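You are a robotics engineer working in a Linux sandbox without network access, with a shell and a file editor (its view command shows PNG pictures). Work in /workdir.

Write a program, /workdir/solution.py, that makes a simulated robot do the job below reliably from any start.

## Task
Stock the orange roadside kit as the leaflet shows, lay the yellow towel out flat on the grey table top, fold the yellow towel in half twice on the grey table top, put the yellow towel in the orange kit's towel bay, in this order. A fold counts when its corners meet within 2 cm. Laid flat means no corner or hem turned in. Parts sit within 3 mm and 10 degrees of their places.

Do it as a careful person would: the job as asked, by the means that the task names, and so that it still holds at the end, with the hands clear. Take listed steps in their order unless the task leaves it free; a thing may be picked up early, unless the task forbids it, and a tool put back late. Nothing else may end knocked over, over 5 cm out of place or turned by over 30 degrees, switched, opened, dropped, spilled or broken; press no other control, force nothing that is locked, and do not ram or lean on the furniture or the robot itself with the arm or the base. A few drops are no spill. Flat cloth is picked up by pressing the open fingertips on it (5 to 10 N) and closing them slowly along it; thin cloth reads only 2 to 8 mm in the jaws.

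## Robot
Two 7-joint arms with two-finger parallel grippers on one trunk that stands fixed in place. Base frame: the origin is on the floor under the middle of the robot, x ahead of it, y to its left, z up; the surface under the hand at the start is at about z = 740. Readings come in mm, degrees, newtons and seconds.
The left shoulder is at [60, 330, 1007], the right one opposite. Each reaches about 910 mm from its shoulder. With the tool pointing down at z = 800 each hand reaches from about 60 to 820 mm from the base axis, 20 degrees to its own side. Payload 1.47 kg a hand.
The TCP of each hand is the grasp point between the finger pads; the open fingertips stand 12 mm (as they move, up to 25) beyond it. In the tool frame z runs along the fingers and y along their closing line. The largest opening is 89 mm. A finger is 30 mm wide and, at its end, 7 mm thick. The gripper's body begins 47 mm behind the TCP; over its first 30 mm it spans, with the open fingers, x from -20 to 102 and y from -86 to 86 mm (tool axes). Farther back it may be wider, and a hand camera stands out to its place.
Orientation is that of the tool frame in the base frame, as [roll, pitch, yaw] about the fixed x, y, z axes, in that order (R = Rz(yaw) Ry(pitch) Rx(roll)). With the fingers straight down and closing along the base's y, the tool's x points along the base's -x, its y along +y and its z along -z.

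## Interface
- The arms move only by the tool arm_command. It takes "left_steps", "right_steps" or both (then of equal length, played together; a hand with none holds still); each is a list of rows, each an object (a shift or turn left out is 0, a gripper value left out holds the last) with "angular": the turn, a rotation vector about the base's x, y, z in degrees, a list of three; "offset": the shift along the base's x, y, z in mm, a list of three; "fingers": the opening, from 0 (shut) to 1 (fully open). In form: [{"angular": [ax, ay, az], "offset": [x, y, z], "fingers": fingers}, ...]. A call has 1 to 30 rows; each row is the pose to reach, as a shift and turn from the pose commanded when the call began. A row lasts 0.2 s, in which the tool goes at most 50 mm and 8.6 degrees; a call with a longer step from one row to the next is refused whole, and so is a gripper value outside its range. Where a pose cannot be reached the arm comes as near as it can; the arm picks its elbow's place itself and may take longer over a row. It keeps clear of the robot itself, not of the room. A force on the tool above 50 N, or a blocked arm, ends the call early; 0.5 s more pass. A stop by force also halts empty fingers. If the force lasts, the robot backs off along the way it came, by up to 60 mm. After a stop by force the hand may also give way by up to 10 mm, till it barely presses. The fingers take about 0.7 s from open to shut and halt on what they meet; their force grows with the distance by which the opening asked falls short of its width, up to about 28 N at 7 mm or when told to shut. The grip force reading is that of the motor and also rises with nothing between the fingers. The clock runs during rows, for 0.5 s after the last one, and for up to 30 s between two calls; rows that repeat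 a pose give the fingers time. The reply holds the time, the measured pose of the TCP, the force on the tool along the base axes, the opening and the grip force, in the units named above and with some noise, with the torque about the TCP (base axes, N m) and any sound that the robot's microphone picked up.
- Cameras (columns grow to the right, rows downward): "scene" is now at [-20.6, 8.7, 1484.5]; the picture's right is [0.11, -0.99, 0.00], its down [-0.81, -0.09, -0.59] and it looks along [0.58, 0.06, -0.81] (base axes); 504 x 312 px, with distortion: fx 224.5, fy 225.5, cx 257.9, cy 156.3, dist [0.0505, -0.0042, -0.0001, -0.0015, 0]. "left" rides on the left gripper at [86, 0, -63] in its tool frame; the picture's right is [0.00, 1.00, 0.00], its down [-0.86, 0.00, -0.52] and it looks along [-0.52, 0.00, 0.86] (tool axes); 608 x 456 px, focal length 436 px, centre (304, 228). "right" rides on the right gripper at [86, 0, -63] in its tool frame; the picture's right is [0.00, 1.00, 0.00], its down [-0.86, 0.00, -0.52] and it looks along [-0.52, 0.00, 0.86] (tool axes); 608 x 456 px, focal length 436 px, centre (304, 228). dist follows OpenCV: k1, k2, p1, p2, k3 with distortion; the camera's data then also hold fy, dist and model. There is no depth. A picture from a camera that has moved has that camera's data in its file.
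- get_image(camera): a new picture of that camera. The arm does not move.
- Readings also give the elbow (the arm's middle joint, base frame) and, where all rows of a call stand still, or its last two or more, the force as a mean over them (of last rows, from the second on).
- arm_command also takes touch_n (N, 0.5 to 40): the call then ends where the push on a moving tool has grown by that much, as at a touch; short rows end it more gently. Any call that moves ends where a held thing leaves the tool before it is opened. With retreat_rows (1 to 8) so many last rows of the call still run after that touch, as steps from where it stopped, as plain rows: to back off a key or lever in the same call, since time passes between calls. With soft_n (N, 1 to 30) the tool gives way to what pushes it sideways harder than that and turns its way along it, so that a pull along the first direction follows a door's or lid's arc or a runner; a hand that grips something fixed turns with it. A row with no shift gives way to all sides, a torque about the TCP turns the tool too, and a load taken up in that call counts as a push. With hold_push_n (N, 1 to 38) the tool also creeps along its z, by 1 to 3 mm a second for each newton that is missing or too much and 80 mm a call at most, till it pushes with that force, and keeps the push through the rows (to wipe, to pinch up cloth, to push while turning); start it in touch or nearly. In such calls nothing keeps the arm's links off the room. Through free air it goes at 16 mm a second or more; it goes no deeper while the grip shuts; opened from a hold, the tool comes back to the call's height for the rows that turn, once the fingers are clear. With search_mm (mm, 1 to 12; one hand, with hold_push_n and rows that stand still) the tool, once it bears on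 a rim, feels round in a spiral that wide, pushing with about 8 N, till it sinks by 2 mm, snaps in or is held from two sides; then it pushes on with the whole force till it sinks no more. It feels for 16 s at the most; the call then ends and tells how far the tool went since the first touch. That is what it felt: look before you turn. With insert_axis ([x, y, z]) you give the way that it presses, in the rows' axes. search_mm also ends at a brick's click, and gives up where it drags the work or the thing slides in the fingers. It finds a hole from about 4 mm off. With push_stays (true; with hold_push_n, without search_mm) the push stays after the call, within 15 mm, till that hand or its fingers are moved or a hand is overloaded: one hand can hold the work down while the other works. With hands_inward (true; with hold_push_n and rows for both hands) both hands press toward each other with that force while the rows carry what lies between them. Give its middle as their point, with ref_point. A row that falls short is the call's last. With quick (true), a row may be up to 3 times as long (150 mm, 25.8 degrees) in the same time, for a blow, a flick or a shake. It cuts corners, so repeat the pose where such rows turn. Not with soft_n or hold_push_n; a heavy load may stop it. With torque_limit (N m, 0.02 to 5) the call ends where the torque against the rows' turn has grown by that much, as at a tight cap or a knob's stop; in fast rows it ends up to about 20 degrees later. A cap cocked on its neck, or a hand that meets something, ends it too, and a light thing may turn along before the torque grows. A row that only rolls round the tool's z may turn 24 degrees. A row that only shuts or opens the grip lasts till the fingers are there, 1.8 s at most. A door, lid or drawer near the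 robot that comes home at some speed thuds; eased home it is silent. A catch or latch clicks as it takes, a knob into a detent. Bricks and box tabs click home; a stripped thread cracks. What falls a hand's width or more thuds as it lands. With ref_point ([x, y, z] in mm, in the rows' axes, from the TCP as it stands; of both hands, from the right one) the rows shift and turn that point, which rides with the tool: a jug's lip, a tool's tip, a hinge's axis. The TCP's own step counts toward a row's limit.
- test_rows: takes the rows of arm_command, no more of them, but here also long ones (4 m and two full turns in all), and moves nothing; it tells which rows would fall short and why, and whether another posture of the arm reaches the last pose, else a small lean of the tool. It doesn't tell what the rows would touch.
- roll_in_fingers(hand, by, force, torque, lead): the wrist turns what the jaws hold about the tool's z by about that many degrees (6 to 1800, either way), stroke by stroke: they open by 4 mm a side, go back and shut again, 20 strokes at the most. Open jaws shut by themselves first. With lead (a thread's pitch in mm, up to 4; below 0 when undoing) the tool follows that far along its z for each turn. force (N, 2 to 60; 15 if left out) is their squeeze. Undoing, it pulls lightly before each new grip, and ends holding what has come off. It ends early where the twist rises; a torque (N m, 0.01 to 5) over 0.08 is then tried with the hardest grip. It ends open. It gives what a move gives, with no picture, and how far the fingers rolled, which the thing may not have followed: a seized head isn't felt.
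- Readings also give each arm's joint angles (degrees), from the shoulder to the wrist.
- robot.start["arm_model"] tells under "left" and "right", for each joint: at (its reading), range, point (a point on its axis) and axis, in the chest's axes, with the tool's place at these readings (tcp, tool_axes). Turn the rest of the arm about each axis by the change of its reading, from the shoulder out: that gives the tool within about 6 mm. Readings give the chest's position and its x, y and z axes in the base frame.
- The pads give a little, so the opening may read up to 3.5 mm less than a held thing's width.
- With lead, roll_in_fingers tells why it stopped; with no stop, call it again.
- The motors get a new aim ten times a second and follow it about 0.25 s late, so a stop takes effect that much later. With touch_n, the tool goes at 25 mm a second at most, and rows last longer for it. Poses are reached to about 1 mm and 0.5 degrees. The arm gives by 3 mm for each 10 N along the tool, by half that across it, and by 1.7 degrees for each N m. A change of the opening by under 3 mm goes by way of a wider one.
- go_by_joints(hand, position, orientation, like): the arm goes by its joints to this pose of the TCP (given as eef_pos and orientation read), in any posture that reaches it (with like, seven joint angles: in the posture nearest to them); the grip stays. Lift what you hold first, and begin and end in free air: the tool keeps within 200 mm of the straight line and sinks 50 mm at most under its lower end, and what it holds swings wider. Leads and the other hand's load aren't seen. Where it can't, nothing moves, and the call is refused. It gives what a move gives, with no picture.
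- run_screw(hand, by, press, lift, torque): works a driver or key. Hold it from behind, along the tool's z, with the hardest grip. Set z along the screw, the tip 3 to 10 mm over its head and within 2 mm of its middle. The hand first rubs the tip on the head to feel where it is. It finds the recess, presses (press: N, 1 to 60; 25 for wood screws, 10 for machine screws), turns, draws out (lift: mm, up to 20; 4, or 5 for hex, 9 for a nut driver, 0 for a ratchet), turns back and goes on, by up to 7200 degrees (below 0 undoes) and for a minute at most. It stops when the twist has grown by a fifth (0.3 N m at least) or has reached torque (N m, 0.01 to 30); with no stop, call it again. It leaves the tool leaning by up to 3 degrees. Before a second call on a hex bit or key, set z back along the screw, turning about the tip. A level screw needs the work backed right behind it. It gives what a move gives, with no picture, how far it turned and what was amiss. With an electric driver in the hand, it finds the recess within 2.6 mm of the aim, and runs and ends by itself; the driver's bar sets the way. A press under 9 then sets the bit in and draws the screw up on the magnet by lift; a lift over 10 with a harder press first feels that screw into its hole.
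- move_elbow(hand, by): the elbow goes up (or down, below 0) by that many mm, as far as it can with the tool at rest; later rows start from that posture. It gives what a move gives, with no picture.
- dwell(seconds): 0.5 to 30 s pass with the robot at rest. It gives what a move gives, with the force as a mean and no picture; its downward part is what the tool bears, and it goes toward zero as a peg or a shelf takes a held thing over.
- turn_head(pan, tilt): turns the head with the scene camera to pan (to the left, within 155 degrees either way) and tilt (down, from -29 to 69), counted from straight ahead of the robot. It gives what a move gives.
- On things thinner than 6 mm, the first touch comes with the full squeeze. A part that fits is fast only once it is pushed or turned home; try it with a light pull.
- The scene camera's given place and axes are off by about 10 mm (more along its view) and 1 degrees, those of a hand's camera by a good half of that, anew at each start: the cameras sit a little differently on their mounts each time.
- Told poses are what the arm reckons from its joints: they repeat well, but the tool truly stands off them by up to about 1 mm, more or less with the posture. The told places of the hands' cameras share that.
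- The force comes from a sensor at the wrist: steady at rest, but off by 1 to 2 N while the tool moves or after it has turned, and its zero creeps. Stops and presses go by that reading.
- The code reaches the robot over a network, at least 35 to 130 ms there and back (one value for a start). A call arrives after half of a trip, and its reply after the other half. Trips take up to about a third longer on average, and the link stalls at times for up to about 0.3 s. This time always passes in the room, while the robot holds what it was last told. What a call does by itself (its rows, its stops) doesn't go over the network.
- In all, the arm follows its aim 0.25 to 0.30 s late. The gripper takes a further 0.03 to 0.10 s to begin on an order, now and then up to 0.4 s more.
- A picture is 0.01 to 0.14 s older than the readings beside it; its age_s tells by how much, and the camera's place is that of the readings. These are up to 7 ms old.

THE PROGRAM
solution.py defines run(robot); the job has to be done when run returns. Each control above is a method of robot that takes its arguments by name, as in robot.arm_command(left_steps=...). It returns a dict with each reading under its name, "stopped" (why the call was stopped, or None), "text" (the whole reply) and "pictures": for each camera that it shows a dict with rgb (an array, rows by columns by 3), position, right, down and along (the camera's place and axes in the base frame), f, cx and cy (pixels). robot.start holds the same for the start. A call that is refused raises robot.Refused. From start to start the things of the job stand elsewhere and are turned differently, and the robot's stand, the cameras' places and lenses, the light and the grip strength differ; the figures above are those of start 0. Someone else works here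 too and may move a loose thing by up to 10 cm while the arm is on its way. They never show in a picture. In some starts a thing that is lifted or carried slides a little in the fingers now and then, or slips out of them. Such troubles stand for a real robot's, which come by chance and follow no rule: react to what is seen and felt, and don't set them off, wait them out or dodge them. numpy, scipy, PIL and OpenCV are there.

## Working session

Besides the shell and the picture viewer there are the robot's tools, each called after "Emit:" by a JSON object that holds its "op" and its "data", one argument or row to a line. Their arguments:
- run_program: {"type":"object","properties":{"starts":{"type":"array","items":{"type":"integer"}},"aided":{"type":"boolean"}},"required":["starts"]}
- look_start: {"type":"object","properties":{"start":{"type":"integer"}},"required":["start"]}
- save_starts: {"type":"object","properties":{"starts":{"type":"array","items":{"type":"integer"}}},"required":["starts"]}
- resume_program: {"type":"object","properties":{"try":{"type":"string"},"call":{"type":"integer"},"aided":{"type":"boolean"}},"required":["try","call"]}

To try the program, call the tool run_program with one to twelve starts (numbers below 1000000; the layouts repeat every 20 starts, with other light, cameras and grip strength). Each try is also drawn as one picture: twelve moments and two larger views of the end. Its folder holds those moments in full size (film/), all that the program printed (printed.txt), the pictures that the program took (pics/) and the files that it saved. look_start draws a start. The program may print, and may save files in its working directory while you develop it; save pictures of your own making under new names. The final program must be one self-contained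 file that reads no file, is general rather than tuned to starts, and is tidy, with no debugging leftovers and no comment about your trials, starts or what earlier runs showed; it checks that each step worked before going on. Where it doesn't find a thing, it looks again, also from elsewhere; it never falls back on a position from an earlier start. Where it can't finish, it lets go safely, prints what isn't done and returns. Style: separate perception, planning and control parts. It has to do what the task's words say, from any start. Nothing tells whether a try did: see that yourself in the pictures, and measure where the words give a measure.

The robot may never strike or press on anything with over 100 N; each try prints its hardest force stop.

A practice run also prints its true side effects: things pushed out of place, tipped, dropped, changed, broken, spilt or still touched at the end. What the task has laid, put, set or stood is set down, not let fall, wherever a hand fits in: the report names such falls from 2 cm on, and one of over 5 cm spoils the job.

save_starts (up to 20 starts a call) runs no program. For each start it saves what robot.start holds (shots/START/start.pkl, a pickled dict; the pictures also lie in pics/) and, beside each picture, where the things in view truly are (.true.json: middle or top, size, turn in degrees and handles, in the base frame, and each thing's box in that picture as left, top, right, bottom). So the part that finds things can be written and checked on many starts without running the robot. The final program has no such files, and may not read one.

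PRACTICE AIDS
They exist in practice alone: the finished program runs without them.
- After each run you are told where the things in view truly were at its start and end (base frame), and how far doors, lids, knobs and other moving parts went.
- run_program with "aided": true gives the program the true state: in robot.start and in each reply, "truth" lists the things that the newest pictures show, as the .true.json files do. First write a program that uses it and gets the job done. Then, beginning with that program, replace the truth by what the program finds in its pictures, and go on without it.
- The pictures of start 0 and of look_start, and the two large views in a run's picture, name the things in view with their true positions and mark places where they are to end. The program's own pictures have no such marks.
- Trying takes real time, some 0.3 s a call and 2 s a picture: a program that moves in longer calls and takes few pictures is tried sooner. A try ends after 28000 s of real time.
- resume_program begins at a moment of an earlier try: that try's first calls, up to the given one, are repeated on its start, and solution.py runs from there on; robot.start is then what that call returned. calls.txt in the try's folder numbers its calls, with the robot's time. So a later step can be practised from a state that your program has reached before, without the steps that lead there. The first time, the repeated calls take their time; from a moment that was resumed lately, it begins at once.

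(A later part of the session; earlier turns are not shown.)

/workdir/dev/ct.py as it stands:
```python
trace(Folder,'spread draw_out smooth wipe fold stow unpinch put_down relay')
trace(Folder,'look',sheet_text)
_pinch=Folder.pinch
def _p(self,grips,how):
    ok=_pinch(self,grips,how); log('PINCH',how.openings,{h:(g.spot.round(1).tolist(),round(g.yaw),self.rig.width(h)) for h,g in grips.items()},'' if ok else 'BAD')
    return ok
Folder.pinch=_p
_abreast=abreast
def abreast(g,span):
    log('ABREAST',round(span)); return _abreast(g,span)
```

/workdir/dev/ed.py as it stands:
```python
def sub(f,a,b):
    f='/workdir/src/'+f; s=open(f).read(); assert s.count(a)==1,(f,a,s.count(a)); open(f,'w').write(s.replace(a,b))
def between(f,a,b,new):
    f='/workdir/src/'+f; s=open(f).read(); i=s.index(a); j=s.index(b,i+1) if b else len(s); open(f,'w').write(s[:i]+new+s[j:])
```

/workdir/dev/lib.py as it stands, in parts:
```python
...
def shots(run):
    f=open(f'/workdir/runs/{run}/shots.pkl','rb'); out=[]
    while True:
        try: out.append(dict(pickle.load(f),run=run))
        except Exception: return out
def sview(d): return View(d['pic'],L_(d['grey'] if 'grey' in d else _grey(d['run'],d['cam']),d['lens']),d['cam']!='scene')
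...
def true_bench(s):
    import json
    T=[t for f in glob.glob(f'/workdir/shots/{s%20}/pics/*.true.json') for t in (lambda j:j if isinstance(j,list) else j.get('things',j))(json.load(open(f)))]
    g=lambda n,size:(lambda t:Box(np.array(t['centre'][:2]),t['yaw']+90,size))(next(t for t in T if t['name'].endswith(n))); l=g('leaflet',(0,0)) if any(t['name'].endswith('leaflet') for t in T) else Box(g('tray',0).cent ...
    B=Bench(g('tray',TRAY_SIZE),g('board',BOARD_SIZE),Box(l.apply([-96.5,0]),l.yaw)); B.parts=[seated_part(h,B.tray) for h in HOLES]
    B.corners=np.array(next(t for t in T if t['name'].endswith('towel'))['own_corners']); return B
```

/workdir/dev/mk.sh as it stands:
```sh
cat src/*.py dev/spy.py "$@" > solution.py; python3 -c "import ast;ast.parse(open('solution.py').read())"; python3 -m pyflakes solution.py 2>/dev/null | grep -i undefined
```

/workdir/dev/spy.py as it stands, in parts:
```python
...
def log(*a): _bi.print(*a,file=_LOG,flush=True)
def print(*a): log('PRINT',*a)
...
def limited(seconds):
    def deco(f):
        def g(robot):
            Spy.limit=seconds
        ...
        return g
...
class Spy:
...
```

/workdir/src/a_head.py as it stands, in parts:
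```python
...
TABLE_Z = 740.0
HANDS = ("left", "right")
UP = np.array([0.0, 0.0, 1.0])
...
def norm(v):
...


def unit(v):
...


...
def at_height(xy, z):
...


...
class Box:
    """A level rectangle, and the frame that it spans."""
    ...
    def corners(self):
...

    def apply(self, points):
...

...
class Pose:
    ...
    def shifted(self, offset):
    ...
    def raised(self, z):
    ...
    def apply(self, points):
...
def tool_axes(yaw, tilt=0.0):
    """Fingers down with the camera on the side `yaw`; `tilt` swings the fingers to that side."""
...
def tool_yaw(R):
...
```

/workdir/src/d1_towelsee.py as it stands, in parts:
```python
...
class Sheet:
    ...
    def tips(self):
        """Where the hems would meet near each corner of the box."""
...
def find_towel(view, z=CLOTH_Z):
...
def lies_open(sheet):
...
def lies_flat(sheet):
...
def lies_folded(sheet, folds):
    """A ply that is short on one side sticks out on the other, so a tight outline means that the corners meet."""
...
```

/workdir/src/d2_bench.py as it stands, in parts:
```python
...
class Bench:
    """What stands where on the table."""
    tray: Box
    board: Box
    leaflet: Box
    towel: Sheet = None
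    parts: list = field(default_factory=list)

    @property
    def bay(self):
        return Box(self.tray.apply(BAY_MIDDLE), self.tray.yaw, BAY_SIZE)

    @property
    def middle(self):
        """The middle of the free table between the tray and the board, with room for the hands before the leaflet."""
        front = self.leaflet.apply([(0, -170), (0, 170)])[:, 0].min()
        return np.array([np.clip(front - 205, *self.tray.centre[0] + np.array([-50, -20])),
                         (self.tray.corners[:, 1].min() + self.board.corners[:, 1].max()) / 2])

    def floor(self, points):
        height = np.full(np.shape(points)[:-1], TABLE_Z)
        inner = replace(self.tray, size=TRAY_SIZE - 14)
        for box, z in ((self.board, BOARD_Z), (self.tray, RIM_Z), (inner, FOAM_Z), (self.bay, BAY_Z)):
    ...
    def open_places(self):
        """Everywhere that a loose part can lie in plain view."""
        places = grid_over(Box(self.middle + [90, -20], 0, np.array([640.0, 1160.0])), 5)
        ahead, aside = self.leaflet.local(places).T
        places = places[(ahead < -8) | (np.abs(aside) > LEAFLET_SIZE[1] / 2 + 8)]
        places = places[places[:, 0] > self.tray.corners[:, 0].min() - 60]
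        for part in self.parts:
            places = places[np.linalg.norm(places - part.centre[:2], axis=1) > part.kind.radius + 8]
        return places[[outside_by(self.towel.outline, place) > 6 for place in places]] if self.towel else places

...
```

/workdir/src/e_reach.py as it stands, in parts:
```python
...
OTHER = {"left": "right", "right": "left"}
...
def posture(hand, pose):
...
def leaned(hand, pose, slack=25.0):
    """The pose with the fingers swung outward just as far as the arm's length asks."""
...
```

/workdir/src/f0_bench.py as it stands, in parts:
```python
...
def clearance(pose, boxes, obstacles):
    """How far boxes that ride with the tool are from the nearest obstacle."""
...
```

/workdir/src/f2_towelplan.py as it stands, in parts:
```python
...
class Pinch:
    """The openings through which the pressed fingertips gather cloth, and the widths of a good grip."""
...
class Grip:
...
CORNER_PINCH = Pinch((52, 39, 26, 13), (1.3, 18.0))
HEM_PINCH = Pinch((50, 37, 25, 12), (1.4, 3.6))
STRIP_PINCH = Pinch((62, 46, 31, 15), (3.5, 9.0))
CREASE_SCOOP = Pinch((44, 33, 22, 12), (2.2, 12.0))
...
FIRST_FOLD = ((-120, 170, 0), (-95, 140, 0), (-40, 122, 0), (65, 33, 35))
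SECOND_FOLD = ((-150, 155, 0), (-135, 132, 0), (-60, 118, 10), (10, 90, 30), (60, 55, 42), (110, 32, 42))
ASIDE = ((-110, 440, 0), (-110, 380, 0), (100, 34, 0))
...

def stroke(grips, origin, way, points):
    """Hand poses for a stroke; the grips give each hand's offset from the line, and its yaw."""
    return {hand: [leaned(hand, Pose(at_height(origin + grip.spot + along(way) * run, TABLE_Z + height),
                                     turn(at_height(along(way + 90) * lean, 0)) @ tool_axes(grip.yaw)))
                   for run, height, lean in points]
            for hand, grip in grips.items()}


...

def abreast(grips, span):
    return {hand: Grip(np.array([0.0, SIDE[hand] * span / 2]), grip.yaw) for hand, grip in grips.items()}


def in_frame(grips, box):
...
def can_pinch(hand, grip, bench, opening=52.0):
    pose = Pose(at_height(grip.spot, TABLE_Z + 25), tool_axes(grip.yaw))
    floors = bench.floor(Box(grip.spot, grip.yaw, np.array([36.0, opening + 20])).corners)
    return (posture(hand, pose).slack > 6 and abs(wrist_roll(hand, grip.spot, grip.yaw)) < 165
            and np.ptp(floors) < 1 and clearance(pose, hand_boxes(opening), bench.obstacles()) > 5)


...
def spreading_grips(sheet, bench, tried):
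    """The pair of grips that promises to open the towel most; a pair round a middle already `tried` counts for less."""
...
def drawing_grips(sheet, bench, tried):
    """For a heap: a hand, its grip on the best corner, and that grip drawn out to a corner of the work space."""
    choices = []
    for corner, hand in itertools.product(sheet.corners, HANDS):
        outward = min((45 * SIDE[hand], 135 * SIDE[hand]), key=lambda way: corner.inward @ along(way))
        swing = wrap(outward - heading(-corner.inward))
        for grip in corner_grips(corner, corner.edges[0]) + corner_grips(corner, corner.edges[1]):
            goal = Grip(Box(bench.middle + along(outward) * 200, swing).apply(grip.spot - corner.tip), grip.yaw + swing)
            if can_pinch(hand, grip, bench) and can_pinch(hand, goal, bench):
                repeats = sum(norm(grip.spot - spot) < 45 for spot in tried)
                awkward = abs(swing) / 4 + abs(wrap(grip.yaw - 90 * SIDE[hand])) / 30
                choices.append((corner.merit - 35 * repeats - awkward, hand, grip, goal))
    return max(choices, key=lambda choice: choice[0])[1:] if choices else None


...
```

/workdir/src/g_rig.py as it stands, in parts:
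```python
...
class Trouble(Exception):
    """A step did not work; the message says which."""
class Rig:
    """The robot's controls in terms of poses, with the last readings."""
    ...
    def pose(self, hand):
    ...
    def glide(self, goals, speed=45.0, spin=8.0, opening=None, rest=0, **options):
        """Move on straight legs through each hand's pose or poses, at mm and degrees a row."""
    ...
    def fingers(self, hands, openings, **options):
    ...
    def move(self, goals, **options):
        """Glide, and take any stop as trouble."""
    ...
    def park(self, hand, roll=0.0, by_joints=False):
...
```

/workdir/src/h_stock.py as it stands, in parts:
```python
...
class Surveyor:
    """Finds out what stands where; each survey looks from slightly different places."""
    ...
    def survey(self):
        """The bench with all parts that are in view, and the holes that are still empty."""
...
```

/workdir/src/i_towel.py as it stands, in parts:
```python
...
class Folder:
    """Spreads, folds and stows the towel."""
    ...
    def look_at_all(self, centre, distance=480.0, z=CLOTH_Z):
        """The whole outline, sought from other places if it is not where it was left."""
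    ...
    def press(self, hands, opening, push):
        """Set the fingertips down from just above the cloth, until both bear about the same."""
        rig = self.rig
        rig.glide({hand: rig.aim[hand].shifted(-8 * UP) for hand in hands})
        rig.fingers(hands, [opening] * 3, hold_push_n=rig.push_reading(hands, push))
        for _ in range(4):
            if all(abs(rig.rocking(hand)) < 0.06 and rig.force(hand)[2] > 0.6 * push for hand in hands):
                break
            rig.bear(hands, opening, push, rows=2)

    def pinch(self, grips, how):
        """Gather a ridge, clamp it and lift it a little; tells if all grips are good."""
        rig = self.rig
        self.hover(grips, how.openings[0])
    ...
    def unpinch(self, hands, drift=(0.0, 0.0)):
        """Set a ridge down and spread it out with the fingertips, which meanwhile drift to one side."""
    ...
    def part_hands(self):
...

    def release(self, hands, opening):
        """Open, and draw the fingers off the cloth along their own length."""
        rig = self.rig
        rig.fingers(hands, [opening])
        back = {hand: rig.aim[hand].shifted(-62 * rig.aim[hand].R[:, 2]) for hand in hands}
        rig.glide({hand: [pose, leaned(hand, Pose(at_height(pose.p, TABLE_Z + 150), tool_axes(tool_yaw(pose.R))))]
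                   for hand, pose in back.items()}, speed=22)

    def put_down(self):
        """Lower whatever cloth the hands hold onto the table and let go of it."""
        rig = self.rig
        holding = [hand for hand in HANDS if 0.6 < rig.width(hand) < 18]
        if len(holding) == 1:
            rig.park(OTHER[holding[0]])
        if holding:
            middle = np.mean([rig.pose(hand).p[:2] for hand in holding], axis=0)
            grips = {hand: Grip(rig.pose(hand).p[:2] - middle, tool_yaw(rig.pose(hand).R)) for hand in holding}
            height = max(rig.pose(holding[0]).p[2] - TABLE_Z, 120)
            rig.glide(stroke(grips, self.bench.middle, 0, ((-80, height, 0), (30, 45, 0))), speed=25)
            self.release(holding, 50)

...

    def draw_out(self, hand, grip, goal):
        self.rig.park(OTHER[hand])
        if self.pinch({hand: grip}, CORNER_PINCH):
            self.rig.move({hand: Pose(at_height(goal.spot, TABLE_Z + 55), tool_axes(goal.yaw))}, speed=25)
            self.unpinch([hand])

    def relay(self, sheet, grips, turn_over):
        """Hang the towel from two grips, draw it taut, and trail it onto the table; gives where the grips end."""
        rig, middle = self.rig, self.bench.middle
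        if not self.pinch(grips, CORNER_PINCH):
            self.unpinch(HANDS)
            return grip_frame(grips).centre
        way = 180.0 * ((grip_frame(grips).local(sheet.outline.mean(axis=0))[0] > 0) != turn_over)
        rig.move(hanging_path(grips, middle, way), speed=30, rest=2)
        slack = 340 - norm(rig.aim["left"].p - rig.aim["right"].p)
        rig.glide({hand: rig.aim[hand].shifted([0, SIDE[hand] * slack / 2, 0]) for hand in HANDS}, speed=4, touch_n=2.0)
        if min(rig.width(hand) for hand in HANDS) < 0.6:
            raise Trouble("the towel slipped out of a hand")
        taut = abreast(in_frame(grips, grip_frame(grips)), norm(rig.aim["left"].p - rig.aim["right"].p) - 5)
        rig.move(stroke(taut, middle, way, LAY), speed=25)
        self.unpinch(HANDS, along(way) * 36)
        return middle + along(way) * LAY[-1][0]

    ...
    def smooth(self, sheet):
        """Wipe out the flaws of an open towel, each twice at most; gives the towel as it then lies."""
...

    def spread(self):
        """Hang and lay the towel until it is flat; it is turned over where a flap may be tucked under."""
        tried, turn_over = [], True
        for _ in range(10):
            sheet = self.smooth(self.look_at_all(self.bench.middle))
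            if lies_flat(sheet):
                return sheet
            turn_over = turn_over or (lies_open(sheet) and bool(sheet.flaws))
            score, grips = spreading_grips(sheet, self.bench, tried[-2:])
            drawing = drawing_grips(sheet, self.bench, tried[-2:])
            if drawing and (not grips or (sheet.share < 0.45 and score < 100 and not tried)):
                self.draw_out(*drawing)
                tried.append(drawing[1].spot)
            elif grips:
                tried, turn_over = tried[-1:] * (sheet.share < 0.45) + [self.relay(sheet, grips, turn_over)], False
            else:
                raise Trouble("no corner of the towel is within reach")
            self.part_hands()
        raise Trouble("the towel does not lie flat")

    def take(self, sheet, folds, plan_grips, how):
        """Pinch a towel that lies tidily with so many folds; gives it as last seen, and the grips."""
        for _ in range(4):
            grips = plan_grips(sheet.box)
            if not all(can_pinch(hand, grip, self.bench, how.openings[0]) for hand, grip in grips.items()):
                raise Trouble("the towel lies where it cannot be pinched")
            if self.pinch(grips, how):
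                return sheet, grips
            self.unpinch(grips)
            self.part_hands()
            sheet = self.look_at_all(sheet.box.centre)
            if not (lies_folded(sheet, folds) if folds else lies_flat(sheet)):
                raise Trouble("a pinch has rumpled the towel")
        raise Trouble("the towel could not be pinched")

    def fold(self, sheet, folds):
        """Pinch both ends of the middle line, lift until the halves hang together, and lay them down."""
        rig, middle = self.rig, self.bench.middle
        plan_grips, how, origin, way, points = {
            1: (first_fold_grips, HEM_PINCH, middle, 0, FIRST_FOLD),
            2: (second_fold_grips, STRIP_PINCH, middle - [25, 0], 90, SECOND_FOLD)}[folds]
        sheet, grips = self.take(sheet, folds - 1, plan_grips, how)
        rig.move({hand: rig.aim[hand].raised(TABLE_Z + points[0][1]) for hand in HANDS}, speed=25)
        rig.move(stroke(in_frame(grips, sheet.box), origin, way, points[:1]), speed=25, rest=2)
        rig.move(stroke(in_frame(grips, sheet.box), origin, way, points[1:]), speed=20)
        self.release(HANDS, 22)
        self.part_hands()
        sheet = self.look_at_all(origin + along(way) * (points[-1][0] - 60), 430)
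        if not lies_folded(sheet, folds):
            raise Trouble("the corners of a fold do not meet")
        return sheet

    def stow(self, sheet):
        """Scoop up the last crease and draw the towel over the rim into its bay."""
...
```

```bash
cd /workdir && python3 - <<'EOF'
exec(open('/workdir/dev/ed.py').read())
f='f2_towelplan.py'
sub(f,'STRIP_PINCH = Pinch((62, 46, 31, 15), (3.5, 9.0))','STRIP_PINCH = Pinch((84, 76, 66, 52, 36, 18), (3.5, 16.0))')
sub(f,'SECOND_FOLD = ((-150, 155, 0), (-135, 132, 0), (-60, 118, 10), (10, 90, 30), (60, 55, 42), (110, 32, 42))',
      'SECOND_FOLD = ((-240, 146, 0), (-227, 123, 0), (-160, 109, 10), (-95, 84, 30), (-48, 53, 42), (0, 32, 42))')
sub(f,'def stroke(grips, origin, way, points):','def stroke(grips, origin, way, points, slack=25.0):')
sub(f,'@ tool_axes(grip.yaw)))\n                   for run','@ tool_axes(grip.yaw)), slack)\n                   for run')
sub(f,'def abreast(grips, span):','''def drawing_path(hand, grip, goal, sheet, bench, hang):
    """Hand poses that take a grip to its goal; with `hang` the whole towel is lifted first and trailed there."""
    stages = [(sheet.box.centre, 200, grip.yaw), (sheet.box.centre, 440, grip.yaw), (2 * bench.middle - goal.spot, 410, goal.yaw)]
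    return [leaned(hand, Pose(at_height(spot, TABLE_Z + height), tool_axes(yaw)))
            for spot, height, yaw in stages * hang + [(goal.spot, 55, goal.yaw)]]


def first_fold_path(grips, bench):
    return stroke(grips, bench.middle, 0, FIRST_FOLD)


def second_fold_path(grips, bench):
    """The hands are too close to lean apart, so the stroke runs where both arms reach all of it."""
    def ease(paths):
        slack = min(posture(hand, pose).slack for hand in HANDS for pose in paths[hand])
        return min(slack, 45) - paths["left"][-1].p[1] / 10

    ends = np.arange(bench.board.corners[:, 1].max() + 170, bench.tray.corners[:, 1].min(), 5)
    return max((stroke(grips, np.array([bench.front + 100, y]), 90, SECOND_FOLD, -math.inf) for y in ends), key=ease)


def abreast(grips, span):''')
sub(f,'''    floors = bench.floor(Box(grip.spot, grip.yaw, np.array([36.0, opening + 20])).corners)
''','''    tips = Box(grip.spot, grip.yaw, np.array([36.0, opening + 20])).corners
''')
sub(f,'''            and np.ptp(floors) < 1 and clearance(''','''            and np.ptp(bench.floor(tips)) < 1 and tips[:, 0].min() > bench.front - 8
            and clearance(''')
sub(f,'''                choices.append((corner.merit - 35 * repeats - awkward, hand, grip, goal))''',
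'''                gain = norm(goal.spot - sheet.box.centre) - norm(grip.spot - sheet.box.centre)
                choices.append((corner.merit + min(gain, 60) - 35 * repeats - awkward, hand, grip, goal))''')
f='d2_bench.py'
sub(f,'''    @property
    def middle(self):''','''    @property
    def front(self):
        """How near to the robot things may lie."""
        return self.tray.corners[:, 0].min() - 25

    @property
    def middle(self):''')
sub(f,'''        front = self.leaflet.apply([(0, -170), (0, 170)])[:, 0].min()
        return np.array([np.clip(front - 205,''','''        back = self.leaflet.apply([(0, -170), (0, 170)])[:, 0].min()
        return np.array([np.clip(back - 205,''')
sub(f,'self.tray.corners[:, 0].min() - 60]','self.front - 35]')
f='i_towel.py'
between(f,'    def release(','    def put_down','''    def release(self, hands, opening):
        """Open, and draw the fingers off the cloth along their own length, the hands parting a little."""
        rig = self.rig
        rig.fingers(hands, [opening])
        middle = np.mean([rig.aim[hand].p for hand in hands], axis=0)
        paths = {}
        for hand in hands:
            aim, outward = rig.aim[hand], unit(rig.aim[hand].p - middle)
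            paths[hand] = [Pose(aim.p + 8 * outward + 30 * (UP - aim.R[:, 2]), aim.R),
                           Pose(at_height(aim.p + 25 * outward, TABLE_Z + 150), tool_axes(tool_yaw(aim.R)))]
        rig.glide({hand: [leaned(hand, pose, 5) for pose in path] for hand, path in paths.items()}, speed=22)

''')
between(f,'    def draw_out(','    def relay','''    def draw_out(self, sheet, hand, grip, goal, hang):
        self.rig.park(OTHER[hand])
        if self.pinch({hand: grip}, CORNER_PINCH):
            self.rig.move({hand: drawing_path(hand, grip, goal, sheet, self.bench, hang)}, speed=25)
            self.unpinch([hand])

''')
between(f,'    def spread(','    def take','''    def spread(self):
        """Hang and lay the towel until it is flat.

        It is turned over where a flap may be tucked under, and hung from one corner where plies keep together.
        """
        tried, turn_over, heaped = [], True, 0
        for _ in range(12):
            sheet = self.smooth(self.look_at_all(self.bench.middle))
            if lies_flat(sheet):
                return sheet
            heaped = heaped + 1 if sheet.share < 0.6 else 0
            turn_over = turn_over or (lies_open(sheet) and bool(sheet.flaws))
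            score, grips = spreading_grips(sheet, self.bench, tried[-2:])
            drawing = drawing_grips(sheet, self.bench, tried[-2:])
            hang = heaped > 3 or (not grips if tried else sheet.share < 0.31)
            if drawing and (hang or not grips or (sheet.share < 0.45 and score < 100 and not tried)):
                self.draw_out(sheet, *drawing, hang)
                tried, turn_over, heaped = tried + [drawing[1].spot], True, 1
            elif grips:
                tried, turn_over = tried[-1:] * (sheet.share < 0.45) + [self.relay(sheet, grips, turn_over)], False
            else:
                raise Trouble("no corner of the towel is within reach")
            self.part_hands()
        raise Trouble("the towel does not lie flat")

''')
between(f,'        rig, middle = self.rig, self.bench.middle\n        plan_grips','        if not lies_folded(sheet, folds):\n            raise Trouble("the corners','''        rig = self.rig
        plan_grips, how, plan_path = {1: (first_fold_grips, HEM_PINCH, first_fold_path),
                                      2: (second_fold_grips, STRIP_PINCH, second_fold_path)}[folds]
        sheet, grips = self.take(sheet, folds - 1, plan_grips, how)
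        paths = plan_path(in_frame(grips, sheet.box), self.bench)
        rig.move({hand: [rig.aim[hand].raised(path[0].p[2]), path[0]] for hand, path in paths.items()}, speed=25, rest=2)
        rig.move({hand: path[1:] for hand, path in paths.items()}, speed=20)
        self.release(HANDS, 22)
        self.part_hands()
        sheet = self.look_at_all(np.mean([pose.p for path in paths.values() for pose in path[-3:]], axis=0), 430)
''')
EOF
cat > /tmp/t.py <<'EOF'
exec(open('/workdir/dev/lib.py').read())
G={'left':Grip(np.array([67.,0]),0),'right':Grip(np.array([-58.,0]),180)}
for s in range(20):
    try: B=true_bench(s)
    except StopIteration: continue
    P=second_fold_path(G,B); print(s,P['left'][-1].p[:2].round(),'yb',B.board.corners[:,1].max().round(),[round(min(posture(h,p).slack for p in P[h])) for h in HANDS],end=' | ')
for s in (151,152,158,147,155,143,145):
    d=[d for d in shots(f'039_start{s}') if d['stack'][-1:] and d['stack'][-1].startswith('look:left:0')][0]; sh=find_towel(sview(d)); B=true_bench(s)
    h,g,goal=drawing_grips(sh,B,[]); print('\n',s,round(sh.share,2),h,g.spot-B.middle,round(g.yaw),goal.spot-B.middle,np.linalg.norm(B.corners[:,:2]-g.spot,axis=1),end='')
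EOF
python3 /tmp/t.py; cat dev/pt.py | head -30
```

```text
0 [496.  66.] yb -159.0 [45, 67] | 1 [546.  84.] yb -226.0 [24, 28] | 2 [446.  29.] yb -206.0 [47, 122] | 3 [446.  50.] yb -120.0 [64, 103] | 4 [446.  64.] yb -106.0 [75, 90] | 5 [396. 100.] yb -70.0 [132, 75] | 7 [396.   0.] yb -170.0 [50, 168] | 8 [446.  50.] yb -120.0 [64, 103] | 10 [446.  30.] yb -270.0 [48, 121] | 11 [496.  66.] yb -139.0 [45, 67] | 12 [446.  30.] yb -215.0 [47, 121] | 13 [446.  30.] yb -270.0 [48, 121] | 14 [446.  50.] yb -120.0 [64, 103] | 15 [396.  -1.] yb -216.0 [49, 170] | 16 [446.  50.] yb -120.0 [64, 103] | 17 [546.  85.] yb -120.0 [25, 27] | 18 [396.  50.] yb -120.0 [91, 122] | 19 [496.  66.] yb -169.0 [45, 67] | 
 151 0.37 left [154.5 -88.4] 95 [123.4 105.4] [127.9  42.   67.3 144.9]
 152 0.33 right [69.4 28. ] -104 [ 105.4 -123.4] [124.9  42.7 107.4 158.1]
 158 0.36 right [109.3 -14.2] -111 [ 105.4 -123.4] [118.2  43.3 115.5 130.7]
 147 0.33 right [108.6  14.8] -78 [ 105.4 -123.4] [126.7  44.3  78.7 142.3]
 155 0.35 right [102.2 -43.9] -82 [ 105.4 -123.4] [133.2  40.5  76.  143.2]
 143 0.36 right [ 88.7 -20. ] -102 [ 105.4 -123.4] [126.4  42.6  84.3 175.3]
 145 0.35 right [29.9 11.8] -84 [ 105.4 -123.4] [126.5  40.1  78.5 146.2]def ptext(p): return 'NONE' if not p else f"{p.name} {p.centre} t{p.tilt:.0f} h{heading(p.axis):.0f} s{p.score:.2f} spin{p.spin}"
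def tpart(p):
    T=[t for t in Spy.me.truth or [] if p.name.split()[-1] in t['name']]
    t=min(T,key=lambda t:norm(p.centre-t['centre']),default=None)
    return '' if not t else f" TRUE e{p.centre-t['centre']} t{t['tilt']} y{t['yaw']}"
trace(Surveyor,'survey',lambda r:f"tray {r[0].tray.centre} {r[0].tray.yaw:.1f} board {r[0].board.centre} {r[0].board.yaw:.1f} leaf {r[0].leaflet.centre} {r[0].leaflet.yaw:.1f} {sheet_text(r[0].towel)} EMPTY {len(r[1])}\n"+'\n'.join('   S '+ptext(p) for p in r[0].parts if not p.sunk))
trace(Stocker,'inspect',lambda p:ptext(p)+tpart(p))
trace(Stocker,'pick insert set_down')
trace(Stocker,'feel_down',lambda h:f'{h:.1f}')
_make=Stocker.make
def _m(self,m):
    ln=lambda q:f"{q.p} y{tool_yaw(q.R):.0f} l{angle_between(q.R[:,2],-UP):.0f} r{posture(m.hand,q).roll:.0f}"
    log('MOVE',m.hand,m.part.name,ln(m.pick),'->',ln(m.place),'FINAL'*m.final); return _make(self,m)
Stocker.make=_m
_is_there=is_there
def is_there(p,vs,within=3.0):
    f=refine(p,vs,tilt=p.tilt); r=_is_there(p,vs,within); log('THERE',r,p.name,len(vs),p.sunk,f'{f.score:.2f}',f.centre-p.centre,tpart(p) if len(vs)==1 else ''); return r
_fp=find_pattern
def find_pattern(pat,vs,g,*a):
    r=_fp(pat,vs,g,*a); log('PATTERN',pat.shade,len(vs),a,'NONE' if not r else f'{r.centre} d{r.centre-g.centre} {r.yaw:.1f} s{pattern_support(pat,vs,r.centre,r.yaw,1.0):.2f} s0{pattern_support(pat,vs,g.centre,g.yaw,2.0):.2f}'); return r
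```

```bash
cd /workdir && python3 - <<'EOF'
exec(open('/workdir/dev/ed.py').read())
sub('i_towel.py','Pose(aim.p + 8 * outward + 30 * (UP - aim.R[:, 2]), aim.R),','aim.shifted(8 * outward - 62 * aim.R[:, 2]),')
exec(open('/workdir/dev/lib.py').read())
import json
for s in range(20):
    try: B=true_bench(s)
    except StopIteration: continue
    T={(t['name'].split()[-1],tuple(t['centre'][:2])) for f in glob.glob(f'/workdir/shots/{s%20}/pics/*.true.json') for t in (lambda j:j if isinstance(j,list) else j.get('things',j))(json.load(open(f))) if t['name'].split()[-1] in 'pot roll bearing bottle nut penlight'.split()}
    print(s,[(n,np.int32(c-B.middle).tolist()) for n,c in T if abs(c[0]-B.middle[0])<200 and abs(c[1]-B.middle[1])<195])
EOF
cat > dev/c2.py <<'EOF'
def _cloth(robot):
    global lies_folded
    S=Spy(robot); rig=Rig(S); k=int(robot.start['pictures']['scene']['rgb'].sum())
    global read_bench
    _fps=find_parts; globals()['find_parts']=lambda *a:[]
    bench,_=Surveyor(rig).survey()
    F=Folder(rig,bench)
    for t in range(5):
        variant(k+t)
        try:
            sheet=F.fold(F.fold(F.spread(),1),2)
            if S.last['time_s']>STOW_AFTER: F.stow(sheet); break
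        except (Trouble,S.Refused) as e:
            print(e); F.put_down()
            for h in HANDS: rig.park(h)
EOF
cat > /tmp/e.py <<'EOF'
STOW_AFTER=450
def variant(k):
    global STRIP_PINCH
    k%=2; log('VARIANT',k)
    STRIP_PINCH=[Pinch((84,76,66,52,36,18),(3.5,16.0)),Pinch((74,64,50,34,17),(3.5,16.0))][k]
run=limited(680)(_cloth)
EOF
sh dev/mk.sh dev/ct.py dev/c2.py /tmp/e.py
```

```text
0 [('nut', [130, -156]), ('penlight', [-133, -184]), ('nut', [68, -166])]
1 [('bearing', [184, -166]), ('nut', [127, -150]), ('nut', [-120, -49]), ('bottle', [-26, -143])]
2 [('bottle', [-108, -78])]
3 [('bottle', [-72, -149]), ('nut', [-119, -118]), ('bearing', [96, -193])]
4 [('nut', [0, -151])]
5 [('penlight', [-53, -155]), ('bearing', [-138, -83])]
7 [('bearing', [-114, -75]), ('nut', [25, -163])]
8 [('nut', [178, -163]), ('bearing', [-131, -78])]
10 [('pot', [-140, -194]), ('nut', [189, -155])]
11 [('penlight', [-58, -172])]
12 [('bearing', [-131, -121]), ('nut', [115, -159])]
13 [('nut', [-115, -173]), ('bottle', [46, -174]), ('nut', [-69, -146])]
14 [('bearing', [-128, -70]), ('bottle', [150, -152])]
15 [('bearing', [198, -171])]
16 [('nut', [-66, -169]), ('bearing', [-127, -132])]
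17 [('pot', [16, -154])]
18 [('pot', [6, -190]), ('nut', [127, -145]), ('roll', [-131, -111])]
19 [('bottle', [86, -170]), ('nut', [-81, -164]), ('penlight', [-142, -155]), ('pot', [-112, -93])]
```

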